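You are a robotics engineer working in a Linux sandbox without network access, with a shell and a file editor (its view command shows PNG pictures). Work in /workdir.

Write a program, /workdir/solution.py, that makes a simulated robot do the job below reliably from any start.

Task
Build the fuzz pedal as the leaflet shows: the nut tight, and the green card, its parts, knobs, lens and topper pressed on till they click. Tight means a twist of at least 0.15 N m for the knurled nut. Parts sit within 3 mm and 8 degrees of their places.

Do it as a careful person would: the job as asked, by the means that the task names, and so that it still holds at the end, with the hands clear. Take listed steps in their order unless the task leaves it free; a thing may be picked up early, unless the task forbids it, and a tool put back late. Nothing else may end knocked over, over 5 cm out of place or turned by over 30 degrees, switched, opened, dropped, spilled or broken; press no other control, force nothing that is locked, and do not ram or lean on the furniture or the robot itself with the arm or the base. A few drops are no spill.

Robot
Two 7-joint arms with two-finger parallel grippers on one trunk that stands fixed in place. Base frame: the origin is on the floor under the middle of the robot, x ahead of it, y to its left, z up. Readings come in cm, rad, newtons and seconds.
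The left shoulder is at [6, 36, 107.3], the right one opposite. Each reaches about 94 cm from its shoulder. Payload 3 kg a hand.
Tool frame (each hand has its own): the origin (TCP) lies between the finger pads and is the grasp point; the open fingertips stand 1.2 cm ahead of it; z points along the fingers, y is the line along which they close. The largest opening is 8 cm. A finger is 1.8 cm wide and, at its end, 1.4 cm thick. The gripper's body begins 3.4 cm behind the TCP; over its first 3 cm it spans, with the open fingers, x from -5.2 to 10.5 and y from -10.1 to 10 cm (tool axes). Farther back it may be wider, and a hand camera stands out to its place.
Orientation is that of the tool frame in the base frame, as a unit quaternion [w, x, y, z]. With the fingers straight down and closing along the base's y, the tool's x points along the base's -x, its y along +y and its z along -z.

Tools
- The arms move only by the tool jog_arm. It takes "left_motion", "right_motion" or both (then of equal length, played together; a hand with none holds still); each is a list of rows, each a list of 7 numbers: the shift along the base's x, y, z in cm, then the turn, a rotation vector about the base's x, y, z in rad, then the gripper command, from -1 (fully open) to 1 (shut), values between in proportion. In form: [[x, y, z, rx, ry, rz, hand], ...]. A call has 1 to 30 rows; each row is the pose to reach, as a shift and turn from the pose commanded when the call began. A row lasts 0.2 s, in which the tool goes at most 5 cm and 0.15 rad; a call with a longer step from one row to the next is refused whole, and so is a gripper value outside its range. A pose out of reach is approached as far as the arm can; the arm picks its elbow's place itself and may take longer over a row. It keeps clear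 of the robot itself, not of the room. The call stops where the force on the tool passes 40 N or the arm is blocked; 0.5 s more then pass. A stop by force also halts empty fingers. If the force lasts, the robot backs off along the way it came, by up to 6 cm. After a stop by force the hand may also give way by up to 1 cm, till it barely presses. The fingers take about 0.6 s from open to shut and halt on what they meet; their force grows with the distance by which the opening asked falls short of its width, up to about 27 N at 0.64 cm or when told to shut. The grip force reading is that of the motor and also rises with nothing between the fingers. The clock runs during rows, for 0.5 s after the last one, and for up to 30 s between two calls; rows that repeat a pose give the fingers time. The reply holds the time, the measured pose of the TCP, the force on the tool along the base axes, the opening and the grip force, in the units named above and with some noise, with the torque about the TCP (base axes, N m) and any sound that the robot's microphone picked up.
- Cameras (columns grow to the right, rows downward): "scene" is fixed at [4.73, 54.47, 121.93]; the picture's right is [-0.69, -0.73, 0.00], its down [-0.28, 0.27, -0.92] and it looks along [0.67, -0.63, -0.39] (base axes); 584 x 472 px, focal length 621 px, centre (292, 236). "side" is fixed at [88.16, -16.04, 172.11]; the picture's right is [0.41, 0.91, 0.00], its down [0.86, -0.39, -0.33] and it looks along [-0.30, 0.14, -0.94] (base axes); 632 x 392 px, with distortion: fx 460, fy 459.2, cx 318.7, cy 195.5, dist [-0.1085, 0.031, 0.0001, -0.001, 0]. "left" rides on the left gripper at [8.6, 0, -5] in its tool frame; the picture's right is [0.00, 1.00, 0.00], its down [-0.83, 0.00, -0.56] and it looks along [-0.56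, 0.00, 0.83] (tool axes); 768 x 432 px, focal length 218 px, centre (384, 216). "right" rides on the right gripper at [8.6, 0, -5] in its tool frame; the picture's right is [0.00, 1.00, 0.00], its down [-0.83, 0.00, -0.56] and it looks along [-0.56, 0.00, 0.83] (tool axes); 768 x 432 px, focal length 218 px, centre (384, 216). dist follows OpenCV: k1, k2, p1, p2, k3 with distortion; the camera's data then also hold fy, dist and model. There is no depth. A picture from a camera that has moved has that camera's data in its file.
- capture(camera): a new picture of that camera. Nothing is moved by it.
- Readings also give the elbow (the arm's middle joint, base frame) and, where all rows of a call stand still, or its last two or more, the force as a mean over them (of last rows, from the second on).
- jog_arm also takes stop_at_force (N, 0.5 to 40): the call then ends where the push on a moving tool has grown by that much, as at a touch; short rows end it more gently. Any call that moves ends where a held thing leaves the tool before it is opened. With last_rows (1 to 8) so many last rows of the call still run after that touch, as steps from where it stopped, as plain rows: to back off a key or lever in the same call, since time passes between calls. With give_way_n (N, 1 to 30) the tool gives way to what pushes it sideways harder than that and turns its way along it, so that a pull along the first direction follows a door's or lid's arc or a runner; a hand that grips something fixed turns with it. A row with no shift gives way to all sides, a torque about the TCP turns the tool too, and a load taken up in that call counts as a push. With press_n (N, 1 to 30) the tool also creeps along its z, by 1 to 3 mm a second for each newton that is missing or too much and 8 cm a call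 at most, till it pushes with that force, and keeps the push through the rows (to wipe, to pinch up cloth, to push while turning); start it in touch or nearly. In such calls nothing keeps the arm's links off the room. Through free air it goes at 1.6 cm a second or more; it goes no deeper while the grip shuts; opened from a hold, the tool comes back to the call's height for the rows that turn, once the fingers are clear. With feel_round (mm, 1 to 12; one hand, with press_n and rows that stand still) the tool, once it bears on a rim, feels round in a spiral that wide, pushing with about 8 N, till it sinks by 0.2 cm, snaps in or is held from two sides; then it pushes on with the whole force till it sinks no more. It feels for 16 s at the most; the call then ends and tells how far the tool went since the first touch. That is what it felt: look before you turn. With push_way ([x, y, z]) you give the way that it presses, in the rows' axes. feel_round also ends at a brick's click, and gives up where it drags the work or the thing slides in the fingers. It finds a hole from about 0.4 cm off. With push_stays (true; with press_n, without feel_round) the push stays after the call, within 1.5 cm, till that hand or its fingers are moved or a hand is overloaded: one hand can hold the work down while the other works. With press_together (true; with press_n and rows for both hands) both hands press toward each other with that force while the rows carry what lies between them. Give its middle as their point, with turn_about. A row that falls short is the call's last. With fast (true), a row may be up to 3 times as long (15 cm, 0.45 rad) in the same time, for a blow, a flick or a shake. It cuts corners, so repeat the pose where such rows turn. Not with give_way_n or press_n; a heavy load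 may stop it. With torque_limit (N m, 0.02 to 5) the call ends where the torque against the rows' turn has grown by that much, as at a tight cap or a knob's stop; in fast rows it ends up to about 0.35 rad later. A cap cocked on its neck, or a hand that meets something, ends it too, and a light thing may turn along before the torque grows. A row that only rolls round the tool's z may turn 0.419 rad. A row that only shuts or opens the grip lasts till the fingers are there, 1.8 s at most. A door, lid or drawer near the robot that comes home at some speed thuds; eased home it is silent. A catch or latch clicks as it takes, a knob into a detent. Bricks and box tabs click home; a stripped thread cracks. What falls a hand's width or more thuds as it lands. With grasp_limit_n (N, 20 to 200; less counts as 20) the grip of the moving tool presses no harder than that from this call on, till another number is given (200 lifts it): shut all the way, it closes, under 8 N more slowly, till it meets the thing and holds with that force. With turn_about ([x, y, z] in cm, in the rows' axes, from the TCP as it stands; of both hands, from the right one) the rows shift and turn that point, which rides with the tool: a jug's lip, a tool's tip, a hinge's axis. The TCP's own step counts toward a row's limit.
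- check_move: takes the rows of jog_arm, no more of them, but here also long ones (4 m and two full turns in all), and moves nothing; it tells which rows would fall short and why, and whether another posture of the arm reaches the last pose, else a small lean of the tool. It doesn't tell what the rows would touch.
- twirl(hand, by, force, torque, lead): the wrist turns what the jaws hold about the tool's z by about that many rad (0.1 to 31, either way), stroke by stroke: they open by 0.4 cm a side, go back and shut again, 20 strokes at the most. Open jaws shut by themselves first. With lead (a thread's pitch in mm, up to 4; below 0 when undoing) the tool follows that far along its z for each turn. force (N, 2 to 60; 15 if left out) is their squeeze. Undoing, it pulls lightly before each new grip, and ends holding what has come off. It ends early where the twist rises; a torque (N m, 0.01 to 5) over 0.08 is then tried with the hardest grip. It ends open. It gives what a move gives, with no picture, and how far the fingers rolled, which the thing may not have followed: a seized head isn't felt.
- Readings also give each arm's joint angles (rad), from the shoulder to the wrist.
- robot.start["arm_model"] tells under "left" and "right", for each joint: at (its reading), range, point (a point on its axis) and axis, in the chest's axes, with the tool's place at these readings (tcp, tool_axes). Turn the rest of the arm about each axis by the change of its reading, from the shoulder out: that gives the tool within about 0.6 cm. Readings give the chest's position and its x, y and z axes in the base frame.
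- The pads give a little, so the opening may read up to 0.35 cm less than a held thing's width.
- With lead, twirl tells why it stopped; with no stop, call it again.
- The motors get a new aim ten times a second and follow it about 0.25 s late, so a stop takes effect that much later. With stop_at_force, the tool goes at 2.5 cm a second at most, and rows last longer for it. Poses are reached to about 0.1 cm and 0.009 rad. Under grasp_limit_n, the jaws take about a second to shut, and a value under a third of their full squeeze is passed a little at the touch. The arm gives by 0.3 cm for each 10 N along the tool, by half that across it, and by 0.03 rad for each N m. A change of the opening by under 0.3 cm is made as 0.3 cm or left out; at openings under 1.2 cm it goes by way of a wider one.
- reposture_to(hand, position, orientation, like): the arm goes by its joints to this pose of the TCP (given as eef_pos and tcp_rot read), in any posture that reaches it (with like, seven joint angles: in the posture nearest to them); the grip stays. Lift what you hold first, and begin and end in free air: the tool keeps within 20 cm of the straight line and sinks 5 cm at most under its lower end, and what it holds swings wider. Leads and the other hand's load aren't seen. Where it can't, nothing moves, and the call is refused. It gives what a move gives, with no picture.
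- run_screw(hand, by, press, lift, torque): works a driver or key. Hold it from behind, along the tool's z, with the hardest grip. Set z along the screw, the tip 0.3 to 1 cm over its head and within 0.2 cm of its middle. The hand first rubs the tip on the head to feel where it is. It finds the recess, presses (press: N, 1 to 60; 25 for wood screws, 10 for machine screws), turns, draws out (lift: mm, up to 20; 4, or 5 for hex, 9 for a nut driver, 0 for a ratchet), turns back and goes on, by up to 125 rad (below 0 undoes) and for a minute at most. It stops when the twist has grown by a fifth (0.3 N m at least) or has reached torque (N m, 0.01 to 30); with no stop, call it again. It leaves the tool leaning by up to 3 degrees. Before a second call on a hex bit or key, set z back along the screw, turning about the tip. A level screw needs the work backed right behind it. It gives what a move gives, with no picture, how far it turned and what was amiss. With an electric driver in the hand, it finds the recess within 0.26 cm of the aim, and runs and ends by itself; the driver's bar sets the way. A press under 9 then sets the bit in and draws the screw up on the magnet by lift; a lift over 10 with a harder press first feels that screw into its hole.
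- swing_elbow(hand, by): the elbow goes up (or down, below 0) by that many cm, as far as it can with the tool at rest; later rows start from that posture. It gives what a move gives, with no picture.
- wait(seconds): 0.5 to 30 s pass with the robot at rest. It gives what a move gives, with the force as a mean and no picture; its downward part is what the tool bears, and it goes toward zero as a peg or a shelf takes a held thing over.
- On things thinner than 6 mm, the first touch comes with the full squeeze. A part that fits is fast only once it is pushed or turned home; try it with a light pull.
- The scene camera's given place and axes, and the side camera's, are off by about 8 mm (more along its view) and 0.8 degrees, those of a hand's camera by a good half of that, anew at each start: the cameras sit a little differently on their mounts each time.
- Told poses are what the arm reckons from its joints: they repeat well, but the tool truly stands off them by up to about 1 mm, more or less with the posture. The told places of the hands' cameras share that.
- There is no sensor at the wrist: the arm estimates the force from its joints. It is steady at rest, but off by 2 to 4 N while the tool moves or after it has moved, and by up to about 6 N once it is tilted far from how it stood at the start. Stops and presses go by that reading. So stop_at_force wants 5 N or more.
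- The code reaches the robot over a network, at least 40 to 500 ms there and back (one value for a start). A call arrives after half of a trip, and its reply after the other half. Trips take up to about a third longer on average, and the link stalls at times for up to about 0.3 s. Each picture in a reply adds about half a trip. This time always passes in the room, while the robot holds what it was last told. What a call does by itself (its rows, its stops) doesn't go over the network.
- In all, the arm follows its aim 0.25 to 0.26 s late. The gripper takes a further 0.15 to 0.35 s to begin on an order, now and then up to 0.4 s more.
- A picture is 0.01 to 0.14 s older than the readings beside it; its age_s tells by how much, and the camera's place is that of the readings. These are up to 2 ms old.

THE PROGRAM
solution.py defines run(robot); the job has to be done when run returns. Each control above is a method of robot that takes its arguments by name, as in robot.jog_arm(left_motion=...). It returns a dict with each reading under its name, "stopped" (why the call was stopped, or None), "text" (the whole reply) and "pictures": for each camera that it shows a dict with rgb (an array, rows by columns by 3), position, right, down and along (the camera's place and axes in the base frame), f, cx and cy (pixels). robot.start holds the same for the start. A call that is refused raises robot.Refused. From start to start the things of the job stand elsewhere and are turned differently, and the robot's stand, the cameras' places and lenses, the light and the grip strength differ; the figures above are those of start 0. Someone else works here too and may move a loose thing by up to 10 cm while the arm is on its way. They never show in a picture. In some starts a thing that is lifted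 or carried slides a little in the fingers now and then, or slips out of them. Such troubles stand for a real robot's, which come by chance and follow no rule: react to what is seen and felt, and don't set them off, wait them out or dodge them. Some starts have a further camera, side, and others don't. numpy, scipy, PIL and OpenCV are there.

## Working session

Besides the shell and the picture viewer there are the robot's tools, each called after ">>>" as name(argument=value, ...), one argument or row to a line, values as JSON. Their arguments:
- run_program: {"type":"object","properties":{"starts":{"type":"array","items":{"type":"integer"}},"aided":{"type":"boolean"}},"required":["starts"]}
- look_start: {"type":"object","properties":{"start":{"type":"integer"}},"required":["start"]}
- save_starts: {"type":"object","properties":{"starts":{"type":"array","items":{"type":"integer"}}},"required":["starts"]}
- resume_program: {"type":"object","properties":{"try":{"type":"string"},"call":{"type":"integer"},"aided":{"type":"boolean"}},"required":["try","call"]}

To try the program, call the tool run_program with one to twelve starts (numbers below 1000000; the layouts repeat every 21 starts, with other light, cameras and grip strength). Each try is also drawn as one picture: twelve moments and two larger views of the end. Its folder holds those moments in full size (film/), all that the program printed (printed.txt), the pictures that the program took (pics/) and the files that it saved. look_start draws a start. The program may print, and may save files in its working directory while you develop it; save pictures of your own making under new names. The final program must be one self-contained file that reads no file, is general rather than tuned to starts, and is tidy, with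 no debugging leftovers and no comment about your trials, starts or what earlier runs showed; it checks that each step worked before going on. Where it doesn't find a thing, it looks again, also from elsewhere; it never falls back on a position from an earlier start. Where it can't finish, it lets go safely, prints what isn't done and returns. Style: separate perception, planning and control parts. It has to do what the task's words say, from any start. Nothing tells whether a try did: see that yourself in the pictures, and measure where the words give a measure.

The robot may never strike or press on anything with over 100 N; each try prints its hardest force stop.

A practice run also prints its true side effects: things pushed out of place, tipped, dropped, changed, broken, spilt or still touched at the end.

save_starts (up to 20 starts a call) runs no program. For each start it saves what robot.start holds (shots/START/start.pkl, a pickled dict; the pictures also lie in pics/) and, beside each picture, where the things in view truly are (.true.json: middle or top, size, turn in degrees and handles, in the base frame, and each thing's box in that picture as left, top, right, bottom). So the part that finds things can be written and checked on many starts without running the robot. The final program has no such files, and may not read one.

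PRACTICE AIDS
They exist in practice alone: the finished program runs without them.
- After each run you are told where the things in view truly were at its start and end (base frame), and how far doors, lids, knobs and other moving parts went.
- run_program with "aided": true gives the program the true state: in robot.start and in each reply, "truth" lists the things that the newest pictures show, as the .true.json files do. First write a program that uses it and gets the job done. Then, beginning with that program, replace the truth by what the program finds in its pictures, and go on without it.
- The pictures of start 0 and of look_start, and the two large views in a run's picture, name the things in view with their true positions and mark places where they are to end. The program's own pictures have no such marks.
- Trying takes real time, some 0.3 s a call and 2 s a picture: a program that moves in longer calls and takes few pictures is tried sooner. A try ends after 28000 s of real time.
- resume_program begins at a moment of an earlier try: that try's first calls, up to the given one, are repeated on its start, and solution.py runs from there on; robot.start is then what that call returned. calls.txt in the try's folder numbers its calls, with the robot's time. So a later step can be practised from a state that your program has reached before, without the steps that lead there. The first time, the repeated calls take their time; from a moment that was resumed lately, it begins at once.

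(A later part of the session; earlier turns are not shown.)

```bash
cd /workdir; cat src/65_moves.py; cat dev/build.py; ls dev
```

```text
PAD_HALF, PAD_FROM, PAD_TO, PAD_AIM = 0.87, -0.55, 1.15, 0.45
LEVEL_PITCHES = (0, -10, 10, -20, 20, -27, -32)
OFFSETS = (0, -0.1, 0.1, -0.2, 0.2, -0.35, 0.35, -0.5, 0.5, -0.75, 0.75)
STEEP_PITCHES = (-32, -25, -15, 35, 45, 51)
ALL_PITCHES = LEVEL_PITCHES + STEEP_PITCHES[3:]
NUT_STROKE = 110  # a longer one would bring the fingers against the lamp


def closing_yaws(thing, square):
    """Yaws at which the hand may close on a part, each with the angle by which the pads miss its faces."""
    kind, rot = thing.kind, thing.pose.rot
    if kind.round and abs(rot[2, 2]) > 0.99:
        return [(wrap(kind.keyed * thing.pose.yaw + yaw), 0.0) for yaw in range(0, 360, 15)]
    normals = [rot[:, 2], unit(np.cross(rot[:, 2], Z))] if kind.round else list(rot.T)
    normals = [normal for normal in normals if abs(normal[2]) < 0.6]
    yaws = [heading(normal) + side for normal in normals for side in (-90, 90)]
    yaws += [] if square else [thing.pose.yaw + yaw for yaw in range(-180, 180, 15)]
    return [(wrap(yaw), min(90 - abs(angle_between(tool_axes(yaw)[:, 1], normal) - 90) for normal in normals))
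            for yaw in yaws]


class Grip:
    """A way to take a part; contacts holds, for each pad, the points of the part that it may meet."""

    def __init__(self, thing, aim, width, opening, contacts, price):
        self.thing, self.aim, self.contacts, self.price = thing, aim, contacts, price
        self.width, self.opening = width, opening
        self.release = max(width + 0.45, 1.3)
        tool = tool_pose(aim)
        self.held = tool.inverse() @ thing.pose
        self.depth = min(np.min([PAD_HALF - np.abs(x), PAD_TO - z, z - PAD_FROM], axis=0).max()
                         for x, _, z in (tool.local(points).T for points in contacts))
        off_middle = np.linalg.norm(self.held.pos - PAD_AIM * Z)
        self.cost = price + 4 * max(0, 0.6 - self.depth) + 0.6 * off_middle if self.depth > 0.09 else np.inf

    def higher(self, by):
        if by <= 0:
            return self
        return Grip(self.thing, raised(self.aim, by), self.width, self.opening, self.contacts, self.price)

    def putting(self, middle, yaw, pitch):
        """The aim that brings the part's middle to a point."""
        return np.array([*(middle - tool_axes(yaw, pitch) @ self.held.pos), yaw, pitch])


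class Move:
    """Taking a part and putting it on a seat, or else on the mat; outcome is where it should then be."""

    def __init__(self, cost, side, grip, pick, put, outcome, seat=None):
        self.cost, self.side, self.grip, self.pick, self.put = cost, side, grip, pick, put
        self.outcome, self.seat = outcome, seat

    def resembles(self, other):
        return self.side == other.side and np.all(np.abs(self.pick - other.pick) < [0.6, 0.6, 0.25, 10, 6])


class Planner:
    """Finds the moves that bring a loose part on toward its seat."""

    EASY = 3.0  # a move that costs less needs no shift before it
    ROOMY = 0.15  # what a double gap under the fingertips is worth

    def __init__(self, bench, thing, seat, side):
        self.room, self.pedal, self.thing, self.seat = Room(bench, thing), bench.pedal, thing, seat
        self.changes = {other: 0.0 if other == side else 0.4 for other in SHOULDERS}

    def moves(self):
        """The best first: on to the seat or a step toward upright, unless shifting the part first does better."""
        direct = self.onward(self.thing)[:20]
        best = direct[0].cost if direct else np.inf
        yield from (move for move in direct if move.cost < self.EASY)
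        later = [(move.cost, move) for move in direct if move.cost >= self.EASY]
        for move in self.shifts():
            after = min((step.cost for step in self.onward(Thing(self.thing.kind, move.outcome))), default=np.inf)
            if after < min(best - 1, self.EASY):
                yield move
            else:
                later.append((after + 1, move))
        yield from (move for _, move in sorted(later, key=lambda pair: pair[0]))

    def onward(self, thing):
        if not thing.level:
            return []
        return self.fits(thing) if thing.kind.uprightness(thing.pose.rot) > 0.9 else self.quarter_turns(thing)

    def grips(self, thing, pitches, offsets, square=True):
        """The grips for which there is room, with the pads shifted along the hand's heading by each of the offsets."""
        skin = thing.pose(thing.kind.skin)
        for yaw, missed in closing_yaws(thing, square):
            across, ahead = skin @ tool_axes(yaw)[:, 1], -tool_axes(yaw)[:, 0]
            width, give = np.ptp(across), 0.3 if thing.kind.name == "cover" else 0.06
            contacts = skin[across > across.max() - give], skin[across < across.min() + give]
            for pitch, offset in product(pitches, offsets) if width < 7 else ():
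                aim = np.array([*(thing.pose.pos + offset * ahead - PAD_AIM * tool_axes(yaw, pitch)[:, 2]), yaw, pitch])
                grip = self.best_grip(thing, aim, width, contacts, missed / 20)
                if grip and grip.cost < np.inf:
                    yield grip

    def best_grip(self, thing, aim, width, contacts, extra):
        """The best grip straight above an aim: deep ones cost least, but may need tight margins or a narrow opening."""
        options, lowest = [], thing.kind.radius + 1.0
        for opening, narrow in ((min(width + 1.1, 8), 0), (max(width + 0.6, 1.3), 0.4)):
            floors = self.room.floors(aim, width, opening)
            for floor, price in zip((floors[0] + Room.GAP, *floors), (-self.ROOMY, *Room.PRICES)):
                if (lift := max(0, floor - aim[2])) < lowest - 0.04:
                    options.append(Grip(thing, raised(aim, lift), width, opening, contacts, price + narrow + extra))
                    lowest = lift
            if lowest == 0 or options and options[0].cost < 0.8:
                break
        return min(options, key=lambda grip: grip.cost, default=None)

    def handle_grips(self, thing):
        """The grips on a part's handle that keep the hand off the rest of the part."""
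        kind, place = thing.kind.handle
        for grip in self.grips(Thing(kind, thing.pose @ place), ALL_PITCHES, OFFSETS):
            hand = tool_pose(grip.aim)(np.vstack([finger_sweep(grip.width + 0.3, grip.opening), BODY_SKIN]))
            above = thing.pose.local(grip.aim[:3] + 40 * Z)
            if not thing.kind.shape.hides(above, thing.pose.local(hand - 0.2 * Z), 0.1).any():
                yield Grip(thing, grip.aim, grip.width, grip.opening, grip.contacts, grip.price)

    def arms(self, aim):
        return [(side, wound, cost + change) for side, change in self.changes.items()
                for wound, cost in windings(side, aim)]

    def fits(self, thing):
        """Moves that put an upright part on its seat. The hand leans only where that pays."""
        offsets, moves = (0, -0.3, 0.3) if thing.kind.round else OFFSETS, []
        for pitch in LEVEL_PITCHES:
            lean, best = 0.06 * abs(pitch), min((move.cost for move in moves), default=np.inf)
            for grip in self.grips(thing, [pitch], offsets) if lean < best + 0.5 else ():
                if grip.cost + lean < best + 0.5 and self.arms(grip.aim):
                    moves += self.seatings(grip, lean)
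                    best = min((move.cost for move in moves), default=np.inf)
        return sorted(moves, key=lambda move: move.cost)

    def seatings(self, grip, cost):
        thing, (yaw, pitch) = grip.thing, grip.aim[3:]
        target = self.pedal @ self.seat.pose(self.seat.release)
        if thing.kind.round and not thing.kind.keyed:
            yaws = target.yaw + np.arange(0, 360, 15)
        else:
            yaws = yaw - thing.pose.yaw + target.yaw + np.array([0] if thing.kind.keyed else [0, 180])
        for put_yaw in yaws:
            put = grip.putting(target.pos, put_yaw, pitch)
            lifts = np.maximum(self.room.floors(put, grip.width, grip.release) - put[2], 0)
            price, lift = min((grip.higher(lift).cost + price, lift) for lift, price in zip(lifts, Room.PRICES))
            final, outcome = grip.higher(lift), Pose(target.pos, spin(put_yaw - yaw) @ thing.pose.rot)
            for side, pick, effort in self.arms(final.aim) if price < np.inf else ():
                for end, more in windings(side, raised(put, lift)):
                    total = cost + price + effort + more + 0.002 * abs(end[3] - pick[3])
                    yield Move(total, side, final, pick, end, outcome, self.seat)

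    def quarter_turns(self, thing):
        """Moves that tip a part by a quarter turn toward upright and leave it on the mat."""
        kind, rot, options = thing.kind, levelled(thing.kind, thing.pose.rot), []
        for grip in self.grips(thing, STEEP_PITCHES, np.arange(-10, 11) * 0.1):
            yaw, pitch = grip.aim[3:]
            after = spin(90 if pitch < 0 else -90, tool_axes(yaw)[:, 1]) @ rot
            if kind.uprightness(after) > kind.uprightness(rot) + 0.5:
                options += [(grip, other, after) for other in STEEP_PITCHES if other * pitch < 0]
        return sorted(self.set_downs(thing, options, 3), key=lambda move: move.cost)

    def shifts(self):
        """Moves that leave the part level on a free piece of the mat. One that leans far may be tipped on or back."""
        thing, rot, options = self.thing, self.thing.pose.rot, []
        back = levelled(thing.kind, rot)
        on = levelled(thing.kind, rot @ back.T @ rot)
        grips = self.handle_grips(thing) if thing.kind.handle else self.grips(thing, ALL_PITCHES, OFFSETS, square=False)
        for grip in grips:
            yaw, pitch = grip.aim[3:]
            grip.cost += 0.02 * abs(pitch)
            for after in [back] + [on] * int(degrees_apart(back, on) > 45):
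                lean = Rotation.from_matrix(after @ rot.T).as_rotvec(degrees=True)
                levelling = round(pitch + lean @ tool_axes(yaw)[:, 1])
                options.append((grip, float(np.clip(levelling, min(ALL_PITCHES), max(ALL_PITCHES))), after))
        return self.set_downs(thing, options, 10, may_topple=not thing.kind.large)

    def set_downs(self, thing, options, choices, may_topple=False):
        """Moves on to the mat. Each option holds a grip, the pitch at the release and the part's turn after it."""
        kind, steady, toppling, tried = thing.kind, [], [], set()
        most_upright = max((kind.uprightness(after) for _, _, after in options), default=1)
        for grip, pitch, after in options:
            tool = tool_axes(grip.aim[3], pitch)
            rot = tool @ grip.held.rot
            height, resting = (-(kind.skin @ r[2]).min() for r in (rot, after))
            hand_low = -(np.vstack([FINGER_SKIN, BODY_SKIN]) @ tool[2]).min()
            drop = max(0, hand_low + Room.GAP - height + (tool @ grip.held.pos)[2])
            tipping = np.degrees(np.arctan2(np.ptp(kind.skin @ after.T @ spin(grip.aim[3])[:, 0]) / 2, resting))
            unsteady = degrees_apart(rot, after) / tipping
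            ranked = steady if unsteady < (0.9 if kind.large else 0.6) else toppling
            if drop < 0.3 and (may_topple or ranked is steady):
                cost = grip.cost + 3 * drop + 2 * unsteady + 3 * (most_upright - kind.uprightness(after))
                ranked += [(cost + effort, side, pick, grip, pitch, after, height + drop, resting)
                           for side, pick, effort in self.arms(grip.aim)]
        ranked = steady or toppling
        for cost, side, pick, grip, pitch, after, height, resting in sorted(ranked, key=lambda option: option[0]):
            if (key := (side, round(pick[3]), pick[4] < 0)) in tried or len(tried) > 5:
                continue
            tried.add(key)
            spots = self.spots(side, grip, pick[3], pitch, height, after)
            for more, spot, put in islice(spots, max(2, choices // len(tried))):
                yield Move(cost + more, side, grip, pick, put, Pose(spot + resting * Z, spin(put[3] - pick[3]) @ after))

    def clearings(self, kind, after):
        """Spots where a part may be laid, the room to spare round each, and the turns that the part may be given."""
        room = self.room
        spots = room.mat([(x, y, 0) for x in np.arange(-7.5, 7, 1.5) for y in np.arange(-30, 31, 1.5)])
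        if not kind.large:
            return spots, room.others.at(spots, room.elbow_room) - kind.radius, range(-180, 181, 30)
        turns = wrap(room.mat.yaw - heading(after[:, 0]), 180) + np.array([-180, 0, 180])
        if kind.name == "card":
            return room.mat([RAILS]), np.array([3.2]), turns
        return spots, room.others.at(spots[:, None] + kind.skin @ room.mat.rot.T, room.elbow_room).min(1), turns

    def spots(self, side, grip, yaw, pitch, height, after):
        """Spots where the hand can let go of a part, the roomiest and nearest first."""
        room, thing = self.room, grip.thing
        spots, spare, turns = self.clearings(thing.kind, after)
        costs = (0.3 * np.maximum(3.2 - spare, 0) + 0.01 * np.linalg.norm(spots - thing.pose.pos, axis=1)
                 + 0.01 * np.linalg.norm(spots - self.pedal([-6, 0, 0]), axis=1))
        options = [(costs[i] + 0.002 * abs(by), spots[i], by) for i in np.flatnonzero(spare > 0.3) for by in turns]
        offered = [(thing.pose.pos, 0)] if pitch == grip.aim[4] == 0 else []
        for cost, spot, by in sorted(options, key=lambda option: option[0]):
            put = grip.putting(spot + (height + 0.01) * Z, yaw + by, pitch)
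            if any(by == other and np.linalg.norm(spot - place) < 5 for place, other in offered):
                continue
            if (effort := strain(side, put)) < 0.8 and room.price(put, grip.width, min(grip.release + 0.4, 8)) == 0:
                offered.append((spot, by))
                yield cost + effort, spot, put


def in_the_way(bench, thing, seat, side):
    """The loose parts without which there would be room to take another one; the smallest first."""
    def distance(other):
        return np.linalg.norm(other.pose(other.kind.skin) - thing.pose.pos, axis=1).min()

    for other in sorted(bench.loose, key=lambda other: distance(other) + other.kind.radius):
        if other is not thing and distance(other) < thing.kind.radius + 8:
            without = copy(bench)
            without.loose = [part for part in bench.loose if part is not other]
            if next(Planner(without, thing, seat, side).moves(), None):
                yield other


def ranked_arms(options, hand, change):
    """Arms and aims, the best first, from aims with their costs; change is the cost of taking the other arm."""
    ranked = [(cost + effort + (0.002 * abs(wound[3] - hand.aim[3]) if side == hand.side else change), side, wound)
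              for cost, aim in options if cost < np.inf for side in SHOULDERS for wound, effort in windings(side, aim)]
    return [option[1:] for option in sorted(ranked, key=lambda option: option[0])]


def plan_looks(bench, thing, earlier, hand, height):
    """Arms and aims from which a hand camera sees a part well, and from a new side; the best first."""
    room, target, kind, options = Room(bench), thing.pose.pos, thing.kind, []
    telling = thing.pose.rot[:, 2] if kind.name in READERS and abs(thing.pose.tilt - 90) < 20 else Z
    for yaw, pitch, back in product(range(-180, 180, 30), (25, 5, -15), (2.0, 5.0, 8.0)):
        rot = tool_axes(yaw, pitch)
        aim = np.array([*(target + back * tool_axes(yaw)[:, 0] + height * Z - rot @ CAMERA_MOUNT.pos), yaw, pitch])
        aim[2] = max(aim[2], room.floors(aim, 8)[0] + 1.0, room.safe + FINGERTIP)
        eye = tool_pose(aim)(CAMERA_MOUNT.pos)
        ray = target - eye
        if 5 < angle_between(ray, rot[:, 2]) < 46 and ray @ rot[:, 0] < 0:
            hidden = any(shape.hides(pose.local(eye), pose.local([target + 0.5 * Z]))[0]
                         for shape, pose in bench.large_solids(kind))
            cost = 0.2 * np.linalg.norm(ray) + 2.5 * (1 - abs(unit(ray) @ telling)) + 2 * hidden
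            cost += sum(2.5 * np.exp(-(angle_between(ray, target - view.eye.pos) / 35) ** 2) for view in earlier)
            options.append((cost, aim))
    return room, ranked_arms(options, hand, 0.7)


def plan_presses(bench, thing, seat, hand):
    """Arms and aims at which the fingertips bear on a seated part, once it is home, and on nothing else."""
    room, options = Room(bench, thing), []
    spot, opening = thing.kind.press
    top = (bench.pedal @ seat.pose(seat.home))(spot)
    for yaw, shift in product(range(0, 360, 180 if opening else 30), grid(0 if opening else 0.6, 0.15)):
        aim = np.array([*(top + bench.pedal.rot @ shift + FINGERTIP * Z), bench.pedal.yaw + yaw, 0])
        options.append((room.price(aim, opening) + 1.5 * np.linalg.norm(shift), aim))
    return ranked_arms(options, hand, 0.5)


def plan_twirls(bench, seat, hand):
    """Arms and aims from which the fingers can give a nut a stroke, and stay just above the washer."""
    middle, options = bench.pedal([*seat.place, seat.home + 0.15 + FINGERTIP]), []
    for side, yaw in product(SHOULDERS, (NUT_STROKE / 2, NUT_STROKE / 2 + 180)):
        for aim, cost in windings(side, np.array([*middle, bench.pedal.yaw + yaw, 0])):
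            options.append((cost + strain(side, aim - [0, 0, 0, NUT_STROKE, 0]) + 0.5 * (side != hand.side), side, aim))
    return [option[1:] for option in sorted(options, key=lambda option: option[0]) if option[0] < np.inf]
import glob,sys,re
parts=[open(f).read().strip('\n') for f in sorted(glob.glob('/workdir/src/*.py'))]
s='\n\n\n'.join(parts)+'\n'
if len(sys.argv)>1: s+='\n'+''.join(open('/workdir/dev/%s.py'%n).read() for n in sys.argv[1:])
open('/workdir/solution.py','w').write(s); compile(s,'solution.py','exec'); print(s.count('\n'),'lines')
__pycache__
ba.py
build.py
cases.py
collect.py
collect_last.py
core0.py
crops.py
dims.py
drop.py
drop_cfg.py
ed.py
ends.py
ends2.py
fing.py
fing2.py
knobset.py
lib0.py
mock.py
mont.py
mounts.py
path.py
pics.py
probe.py
probe_posture.py
probe_stuck.py
probe_twirl.py
replay_survey.py
src.py
sum.py
t_all.py
t_cases.py
t_held.py
t_large.py
t_large2.py
t_match.py
t_mount.py
t_mount2.py
t_moved.py
t_nest.py
t_plan.py
t_random.py
t_rank.py
t_rival.py
t_stock.py
t_tipped.py
trace.py
unaided.py
```

```bash
cd /workdir && cat src/30_kit.py; cat src/60_room.py
```

```text
# ---------------------------------------------------------------------------
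# Models of the kit. The pedal's x runs from the switch to the pots; its heights count from the mat.
# ---------------------------------------------------------------------------

TABLE_Z, MAT_Z = 75.0, 76.0
MAT_SIZE, NEST_SIZE = np.array([21.0, 66.0]), np.array([14.7, 7.5])
LEAFLET_X, LEAFLET_Y = (13.2, 15.4), (-37.0, 11.4)  # where its foot may stand, from the mat's middle
LEAFLET_SLOPE = 2.75
DESK_X, DESK_Y = 23.0, 44.0  # how far the desk beside the leaflet is clear of tall things
RAILS = np.array([0.0, 19.2, 0.9])  # where the card lies ready
POSTS = [(5.6, -2.0), (5.6, 2.0), (-5.6, -2.0), (-5.6, 2.0)]
POTS = [(4.6, -1.4), (4.6, 1.4), (2.0, 0.0)]
LAMP, SWITCH = (-1.0, 0.0), (-4.2, 0.0)
SOCKETS = {"red capacitor": (0.32, -1.73), "yellow capacitor": (-2.09, -1.73), "chip": (-1.0, 1.54)}
PLATE_Z, CARD_Z, COVER_Z = 0.3, 2.2, 4.0


def rim_points(outline, spacing):
    """Points along an outline, and the outward normal at each."""
    points, normals = [], []
    for a, b in zip(outline, np.roll(outline, -1, 0)):
        row = np.linspace(a, b, 2 + int(np.linalg.norm(b - a) / spacing))[:-1]
        points.append(row)
        normals.append(np.tile(unit((b - a)[::-1] * [1, -1]), (len(row), 1)))
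    return np.vstack(points), np.vstack(normals)


class Kind:
    """A sort of part. Its frame lies in its middle; x is its length or pointer, z is up once it is fitted.

    A keyed part has a front; a blank one has a top that its form does not show.
    """

    def __init__(self, name, size, tint, count=1, round_=False, keyed=False, either_way_up=False, blank=False):
        self.name, self.size, self.tint, self.count = name, np.array(size, float), tint, count
        self.round, self.keyed, self.either_way_up, self.blank = round_, keyed, either_way_up, blank
        self.half = self.size[2] / 2
        self.radius = np.linalg.norm(self.size[1:] if round_ else self.size) / 2
        self.large = self.radius > 5
        self.outline = circle(size[0], sides=16) if round_ else rectangle(*size[:2])
        self.press = (self.half * Z, 0.0)  # where fingertips push it home, and how far apart they are
        self.handle, self.probes = None, {}  # the handle is a piece to take it by, and that piece's pose
        self.mirroring = False  # whether it shows its colour only where it mirrors the ceiling
        spacing = 0.15 * max(self.size) ** 0.5
        self.shape = Shape(spacing)
        rim = rim_points(self.outline, spacing)[0]
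        walls = [lifted(rim, z) for z in np.linspace(-self.half, self.half, 2 + int(size[2] / spacing))]
        ends = [lifted(rim[::2] * share, z) for share in (0.25, 0.5, 0.75) for z in (-self.half, self.half)]
        self.skin = np.vstack(walls + ends)

    @property
    def plain(self):
        """Whether it is one body with nothing standing on it."""
        return len(self.shape.planes) == 1

    def uprightness(self, rot):
        return abs(rot[2, 2]) if self.either_way_up else rot[2, 2]

    def twin(self, rot, like):
        """Of the turns in which the part looks as it does in this one, the one nearest to another."""
        rolled = self.round and abs(rot[2, 2]) < 0.3
        flips = [np.eye(3)] + [spin(180, X)] * int(self.blank or self.either_way_up or rolled)
        spins = [0] if self.keyed and not rolled else range(0, 360, 5 if self.round else 180)
        return max((rot @ flip @ spin(angle) for flip in flips for angle in spins), key=lambda r: np.sum(r * like))

    def solid(self, edges="top sides foot"):
        self.shape.prism(self.outline, -self.half, self.half, edges)
        return self

    def bored(self, diameter, ends=(-1, 1)):
        for end in ends:
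            self.shape.mark(circle(diameter, sides=12), end * self.half, end * Z)
        return self

    def paint(self, tint, points, normals):
        """Spots whose colour is known."""
        rows = np.column_stack([points, np.broadcast_to(normals, np.shape(points))])
        self.probes[tint] = np.vstack([self.probes.get(tint, rows[:0]), rows])
        return self

    def paint_ends(self, outline, tint=None):
        for end in (-1, 1):
            self.paint(tint or self.tint, lifted(outline, end * self.half), end * Z)
        return self

    def painted(self, share=0.5):
        """Gives the part its colour all round: on the walls, and on a ring on each end."""
        following = np.roll(self.outline, -1, 0)
        for a, b in list(zip(self.outline, following))[::2 if self.round else 1]:
            spots = np.linspace(a, b, 3 if self.round else 4)[1:-1]
            self.paint(self.tint, np.vstack([lifted(spots, z * self.half) for z in (-0.4, 0.4)]),
                       unit(np.append((b - a)[::-1] * [1, -1], 0)))
        ring = self.outline[1::2] if self.round else rim_points(self.outline, self.size[1])[0]
        return self.paint_ends(share * ring)


POINTER_Z = 0.82


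def make_knob():
    kind = Kind("knob", (1.86, 1.86, 1.47), "black", 3, round_=True, keyed=True).solid().bored(0.62, [-1]).painted(0.72)
    kind.shape.mark(rectangle(0.7, 0.2, 0.5), POINTER_Z)
    return kind.paint("light", [[x, 0, POINTER_Z] for x in (0.35, 0.5, 0.65)], Z)


def make_washer(name, diameter, bore, height):
    kind = Kind(name, (diameter, diameter, height), "light", round_=True, either_way_up=True).solid().bored(bore)
    kind.press, kind.mirroring = (kind.half * Z, 1.7), True
    for spot in circle(diameter, sides=24) if height > 0.5 else ():
        kind.paint("light", lifted([spot], 0), unit(np.append(spot, 0)))
    return kind.paint_ends(circle(1.9, sides=8))


def make_chip():
    kind = Kind("chip", (1.98, 0.8, 0.82), "black", keyed=True).solid(edges="")
    body = Shape(0.15).prism(rectangle(1.97, 0.65), 0.0, 0.4, "top sides").mark(circle(0.37, 0.73, sides=8), 0.43)
    for side in (-1, 1):
        body.line([0.985 * side, -0.3, 0], [0.985 * side, 0.3, 0], side * X, -Z)
        for x in np.linspace(-0.95, 0.95, 16):  # the edges of the pins
            body.line([x, 0.39 * side, -0.2], [x, 0.39 * side, 0.0], side * Y)
        kind.paint("black", [[x, 0.33 * side, 0.31] for x in (-0.6, 0, 0.6)], side * Y)
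        kind.paint("black", [[0.98 * side, y, 0.2] for y in (-0.12, 0.12)], side * X)
    kind.shape.samples = body.samples
    kind.paint("black", [[x, y, 0.4] for x in (-0.75, -0.25, 0.25) for y in (-0.13, 0.13)], Z)
    kind.paint("black", [[x, 0, 0.0] for x in (-0.6, 0, 0.6)], -Z)
    return kind.paint("light", [[0.73, 0, 0.43]], Z)


def make_battery():
    kind = Kind("battery", (4.56, 2.58, 1.7), "blue", keyed=True, blank=True).solid()
    kind.paint_ends(rectangle(1.6, 1.9, -0.3)).paint_ends(rectangle(0.55, 1.6, 1.58), "light")
    kind.paint_ends(rectangle(1.6, 1.9, -0.3), "navy")
    for side in (-1, 1):
        kind.shape.line([0.9, -1.29, 0.85 * side], [0.9, 1.29, 0.85 * side], side * Z)  # the seam of the white end
        kind.shape.line([0.9, 1.29 * side, -0.85], [0.9, 1.29 * side, 0.85], side * Y)
        kind.paint("blue", [[x, 1.29 * side, 0] for x in (-1.6, -0.6, 0.4)], side * Y)
        kind.paint("light", [[1.6, 1.29 * side, 0]], side * Y)
    return kind


def make_card():
    kind = Kind("card", (12.2, 5.0, 0.16), "green", keyed=True).solid("top")
    kind.shape.mark(kind.outline, -kind.half, -Z)
    shape, face = kind.shape, kind.half
    shape.spacing = 0.2
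    for post in POSTS:
        shape.mark(circle(0.59, *post, 10), face).mark(circle(0.59, *post, 10), -face, -Z)
    for pot in POTS:
        shape.prism(circle(1.63, *pot), face, 1.52, "top").prism(circle(0.59, *pot, 12), 1.52, 2.82, "sides")
    for name, socket in SOCKETS.items():
        shape.prism(rectangle(2.3 if name == "chip" else 2.05, 1.09, *socket), face, 0.42, "top")
    shape.prism(circle(0.51, *LAMP, 12), face, 2.62, "sides").prism(rectangle(1.78, 1.78, *SWITCH), face, 1.51, "top")
    shape.prism(circle(1.21, *SWITCH), 1.51, 2.92, "sides").prism(circle(0.87, *SWITCH), 2.92, 3.7, "top")
    kind.press = (np.array([*LAMP, 0.42]), 2.0)
    kind.handle = Kind("switch", (1.21, 1.21, 1.0), "light", round_=True), Pose([*SWITCH, 2.45])
    kind.paint("green", lifted([(x, 2.2) for x in (-4, -2.8, 1, 2.5)] + [(0.3, -0.5), (-2.3, 0), (3.2, -2.2)], face), Z)
    kind.paint("green", lifted([*POTS, SWITCH, *SOCKETS.values()], -face), -Z)
    return kind.paint("light", lifted(np.array(POTS) + [0, 0.55], 1.52), Z)


def make_cover():
    kind = Kind("cover", (13.0, 5.8, 3.7), "orange", keyed=True).solid().painted(0.85)
    kind.shape.spacing = 0.2
    holes = [(pot, 0.78) for pot in POTS] + [(LAMP, 0.66), (SWITCH, 1.35)]
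    for place, diameter in holes:
        kind.shape.mark(circle(diameter, *place, 12), kind.half)
    spots = [place for place, _ in holes]
    return kind.paint("black", lifted(spots, kind.half), Z).paint("black", lifted(spots, kind.half - 0.1), -Z)


KINDS = {kind.name: kind for kind in [
    Kind("spacer", (1.0, 1.0, 1.9), "light", 4, round_=True, either_way_up=True).solid().bored(0.56).painted(0.78),
    make_battery(),
    make_card(),
    Kind("yellow capacitor", (1.78, 0.78, 1.19), "yellow", blank=True).solid().painted(),
    Kind("red capacitor", (1.78, 0.78, 1.19), "red", blank=True).solid().painted(),
    make_chip(),
    make_cover(),
    make_washer("washer", 2.44, 1.3, 0.29),
    make_washer("nut", 2.6, 1.25, 0.78),
    make_knob(),
    Kind("topper", (2.22, 2.22, 1.02), "green", round_=True).solid().bored(0.95, [-1]).painted(0.7),
    Kind("lens", (1.3, 1.3, 1.04), "red", round_=True).solid().bored(0.55, [-1]).painted(0.7)]}


def make_mat():
    """The mat with the rests that are fixed on it, and with the roll of paper, the bar and the pencils behind it."""
    shape = Shape(1.0).prism(rectangle(*MAT_SIZE), TABLE_Z - MAT_Z, 0, "top")
    shape.prism(rectangle(3.0, 1.8, 6.2, -8.5), 0, 0.6, "").prism(circle(1.8, 5.8, -21.5), 0, 0.9, "")
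    for x in (-3.0, 3.0):
        shape.prism(rectangle(0.8, 3.2, x, RAILS[1]), 0, RAILS[2], "")
    for x, y in product((-1.8, -6.6), (25.5, 30.1)):
        shape.prism(circle(0.4, x, y, 8), 0, 0.75, "")
    shape.prism(circle(5.5, 18.3, 17.5), TABLE_Z - MAT_Z, 5.0, "")
    shape.prism(rectangle(6.4, 1.8, 19.0, 26.1), TABLE_Z - MAT_Z, 0.2, "")
    shape.prism(rectangle(18, 9, 24.9, 38.3), TABLE_Z - MAT_Z, -0.2, "")
    return shape


def make_nest():
    """The wooden frame with the pedal's base in it."""
    shape = Shape().prism(rectangle(*NEST_SIZE), 0, PLATE_Z, "top").mark(rectangle(13.06, 5.86), PLATE_Z)
    for post in POSTS:
        shape.prism(circle(0.47, *post, 12), PLATE_Z, 2.7, "sides")
    for end, side in product((-1, 1), repeat=2):
        shape.prism(rectangle(1.55, 0.2, 2.0 * end, 1.5 * side), PLATE_Z, 0.9, "")
        shape.prism(rectangle(1.8, 0.2, 3.7 * end, 2.6 * side), PLATE_Z, 0.75, "")
        shape.prism(rectangle(0.2, 1.6, 2.68 * end, 0.8 * side), PLATE_Z, 0.9, "")
    return shape


MAT, NEST = make_mat(), make_nest()


class Seat:
    """A place in the pedal. Its heights are those of the part's underside.

    The part meets the pedal at entry, sinks to rest by itself, and, if it has to be made fast, goes on to home.
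    Within slack above rest, it has found the way in; feel is how widely (mm) the hand may have to feel for that.
    A part too thin for the fingers to follow it all the way is let go at release.
    """

    def __init__(self, name, place, entry, rest, home=None, slack=None, feel=3, release=None):
        self.kind, self.place, self.feel = KINDS[name], place, feel
        self.entry, self.rest, self.home, self.slack = entry, rest, home, slack or (entry - rest) / 2
        self.release = release or rest

    def pose(self, height):
        return Pose([*self.place, height + self.kind.half])

    def holds(self, pose):
        """Whether a part at this pose, in the pedal's frame, sits here the right way round."""
        kind, off = self.kind, pose.pos - self.pose(self.rest).pos
        askew = abs(wrap(pose.yaw, 360 if kind.keyed else 180)) * (kind.keyed or not kind.round)
        return (np.linalg.norm(off[:2]) < 0.25 and off[2] < max(0.25, self.slack)
                and kind.uprightness(pose.rot) > 0.99 and askew < 5)


SEATS = ([Seat("spacer", post, 2.75, PLATE_Z, feel=4) for post in POSTS]
         + [Seat("battery", (-0.1, 0), 0.95, PLATE_Z), Seat("card", (0, 0), 2.75, 2.3, CARD_Z)]
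         + [Seat(name, socket, 2.7, 2.5, 2.36, feel=2) for name, socket in SOCKETS.items()]
         + [Seat("cover", (0, 0), 2.7, PLATE_Z, slack=0.2),
            Seat("washer", SWITCH, 6.0, COVER_Z, slack=0.6, release=4.3),
            Seat("nut", SWITCH, 6.0, 4.9, 4.3, slack=0.15)]
         + [Seat("knob", pot, 5.1, 4.3, 4.1) for pot in POTS]
         + [Seat("topper", SWITCH, 6.0, 5.5, 5.3), Seat("lens", LAMP, 4.9, 4.1, COVER_Z)])


def seat_for(kind):
    return next(seat for seat in SEATS if seat.kind is kind)
# ---------------------------------------------------------------------------
# Planning. An aim is a pose of the hand: x, y, z, yaw and pitch.
# ---------------------------------------------------------------------------

def tool_pose(aim):
    return Pose(aim[:3], tool_axes(*aim[3:]))


def raised(aim, by):
    return aim + [0, 0, by, 0, 0]


def forward_lean(aim):
    return max(tool_axes(*aim[3:])[0, 2], 0)


def upright(aim):
    """The aim with the hand level; if it leaned forward, it is drawn back under the wrist."""
    return aim * [1, 1, 1, 1, 0] + [WRIST * forward_lean(aim), 0, 0, 0, 0]


def steps_along(way, shift, degrees):
    """Aims along a way, its first one left out, that lie no more than a shift and a turn apart."""
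    aims = []
    for a, b in zip(way, way[1:]):
        count = np.ceil(max(np.linalg.norm(b[:3] - a[:3]) / shift, np.linalg.norm(b[3:] - a[3:]) / degrees, 1))
        aims += list(np.linspace(a, b, int(count) + 1)[1:])
    return aims


def strain(side, aim):
    """How hard an aim is on an arm: nought in the middle of its range, infinite beyond its ends."""
    axis = tool_axes(*aim[3:])[:, 2]
    wrist = aim[:3] + WRIST * axis - SHOULDERS[side]
    along = wrist @ axis
    stretch = np.hypot(np.linalg.norm(wrist - along * axis) - 8.8, along)
    twist = abs(aim[3] - heading(aim[:3] - SHOULDERS[side]) - (18 if side == "right" else -18)) / 148
    if stretch > 70.5 or twist > 1:
        return np.inf
    wrist -= 8.8 * unit(wrist - along * axis)
    out = np.linalg.norm(wrist[:2])
    forearm = np.arctan2(-wrist[2], out) + np.arccos((stretch ** 2 + 478) / (78.6 * stretch)) + 0.21
    bent_back = np.degrees(forearm - np.arctan2(-axis[2], axis[:2] @ wrist[:2] / out))
    return np.inf if bent_back > 26 else max(0.0, stretch - 66) / 5 + twist ** 4 + max(0.0, bent_back - 5) / 25


def windings(side, aim):
    """The aim with each yaw, a full turn apart, at which the arm reaches it; and the strain."""
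    aims = [np.array([*aim[:3], yaw, aim[4]]) for yaw in wrap(aim[3]) + np.array([-360, 0, 360]) if abs(yaw) < 230]
    return [(aim, cost) for aim in aims if (cost := strain(side, aim)) < np.inf]


@lru_cache(maxsize=64)
def finger_sweep(*openings):
    return np.vstack([points for opening in openings for points in both_fingers(FINGER_SKIN, opening)])


def leaflet_foot(mat, thing):
    """How far back the leaflet must stand for a part to lie where it does. One that leans may lean on the leaflet."""
    x, y, z = mat.local(thing.pose(thing.kind.skin)).T
    if y.mean() > LEAFLET_Y[1] or thing.score < SURE and thing.hemmed_in < 2:
        return LEAFLET_X[0]
    spare = min(0.2 * (thing.level + thing.hemmed_in), 0.6)
    return np.clip((x - (z + MAT_Z - TABLE_Z) / LEAFLET_SLOPE).max() + spare, *LEAFLET_X)


class Room:
    """The space that is free for the hand. The fingers may reach into the one part that is being handled."""

    FINGER_MARGINS, BODY_MARGINS, PRICES = (0.28, 0.16, 0.04), (0.8, 0.4, 0.2), (0.0, 0.4, 1.2)
    GAP = 0.1

    def __init__(self, bench, thing=None):
        self.mat, self.known = bench.mat, {}
        area = self.mat([5, 0, 0]), np.array([21, 52])
        self.fine = bench.relief(bench.solids(but=thing), *area, 0.04)
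        self.others = bench.relief(bench.solids(but=thing), *area, 0.2)
        self.coarse = bench.relief(bench.solids(), *area, 0.2)
        self.for_fingers = [self.fine.widened(margin) for margin in self.FINGER_MARGINS]
        self.for_body = [self.coarse.widened(margin) for margin in self.BODY_MARGINS]
        self.safe = MAT_Z + (6.5 if any(bench.missing(kind) for kind in KINDS.values() if kind.large) else 2.8)
        self.leaflet = leaflet_foot(self.mat, thing) if thing else LEAFLET_X[0]

    def backdrop(self, points):
        """A bound on the height of the leaflet, which leans back, and of the things at the far side of the desk."""
        x, y, _ = self.mat.local(points).T
        foot = np.select([(y > LEAFLET_Y[0]) & (y < LEAFLET_Y[1]), y > DESK_Y], [self.leaflet, LEAFLET_X[1]], DESK_X)
        return TABLE_Z + np.clip(LEAFLET_SLOPE * (x - foot), 0, 30)

    def floors(self, aim, *openings):
        """For each width of margin, the lowest height of the aim at which the hand is clear at these openings."""
        key = (*np.round(aim[:2], 2), round(wrap(aim[3]), 1), round(aim[4], 1), *np.round(openings, 2))
            tool = Pose([*aim[:2], 0], tool_axes(*aim[3:]))
            fingers, body = tool(finger_sweep(*key[4:])), tool(BODY_SKIN)
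            floors = np.maximum(self.fine.lifts(fingers, self.for_fingers), self.coarse.lifts(body, self.for_body))
            both = np.vstack([fingers[::2], body])
            if self.mat.local(both)[:, 0].max() > LEAFLET_X[0] - 0.5:
                floors = np.maximum(floors, [(self.backdrop(both + margin * self.mat.rot[:, 0]) - both[:, 2]).max()
                                             for margin in self.FINGER_MARGINS])
            self.known[key] = floors + self.GAP

    def price(self, aim, *openings):
        """What the tightness of an aim costs; infinite if the hand has no room."""
        floors = self.floors(aim, *openings)
        return next((price for price, floor in zip(self.PRICES, floors) if floor < aim[2] + 1e-3), np.inf)

    def route(self, start, end, opening, load=()):
        """A way between two aims that leads over everything, with a load given as points in the tool's frame.

        A hand that leans forward is levelled for a long way, on which its wrist could flip over.
        """
        points = np.vstack([finger_sweep(round(opening, 1))[::3], BODY_SKIN, np.reshape(load, (-1, 3))])
        heights, ways = np.maximum(self.others.widened(1.0), MAT_Z + 1.2 if len(load) else self.safe + 1.0), []
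        direct = [start] + steps_along([start, end], 5.0, 20.0)
        levelling = len(direct) > 2 and max(map(forward_lean, direct)) > 0.2
        forward = np.append(self.mat.rot[:, 0], [0, 0])
        for limit in (np.inf, 2.0, -5.0):  # drawing back first lets the hand turn away from the leaflet
            drawn = [aim - forward * max(self.mat.local(aim[:3])[0] - limit, 0) for aim in (start, end)]
            way, cruise = [start, drawn[0], *(map(upright, drawn) if levelling else ()), drawn[1], end], 0.0
            for aim in [start] + steps_along(way, 1.2, 5.0):
                swept = Pose([*aim[:2], 0], tool_axes(*aim[3:]))(points)
                under = np.maximum(self.others.at(swept, heights), self.backdrop(swept + 0.3 * self.mat.rot[:, 0]))
                cruise = max(cruise, (under - swept[:, 2]).max() + 1.0)
            way = [start] + [raised(aim, max(0, cruise - aim[2])) for aim in way] + [end]
            length = np.linalg.norm(np.diff(np.array(way)[:, :3], axis=0), axis=1).sum()
            ways.append((length + 2 * cruise, [b for a, b in zip(way, way[1:]) if np.abs(b - a).max() > 1e-6] or [end]))
        return min(ways, key=lambda way: way[0])[1]

    @cached_property
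    def elbow_room(self):
        """For each cell, how far it lies from anything that is not bare mat."""
        bare = np.abs(self.others.heights - MAT_Z) < 0.05
        return cv2.distanceTransform(bare.astype(np.uint8), cv2.DIST_L2, 5) * self.others.cell
```

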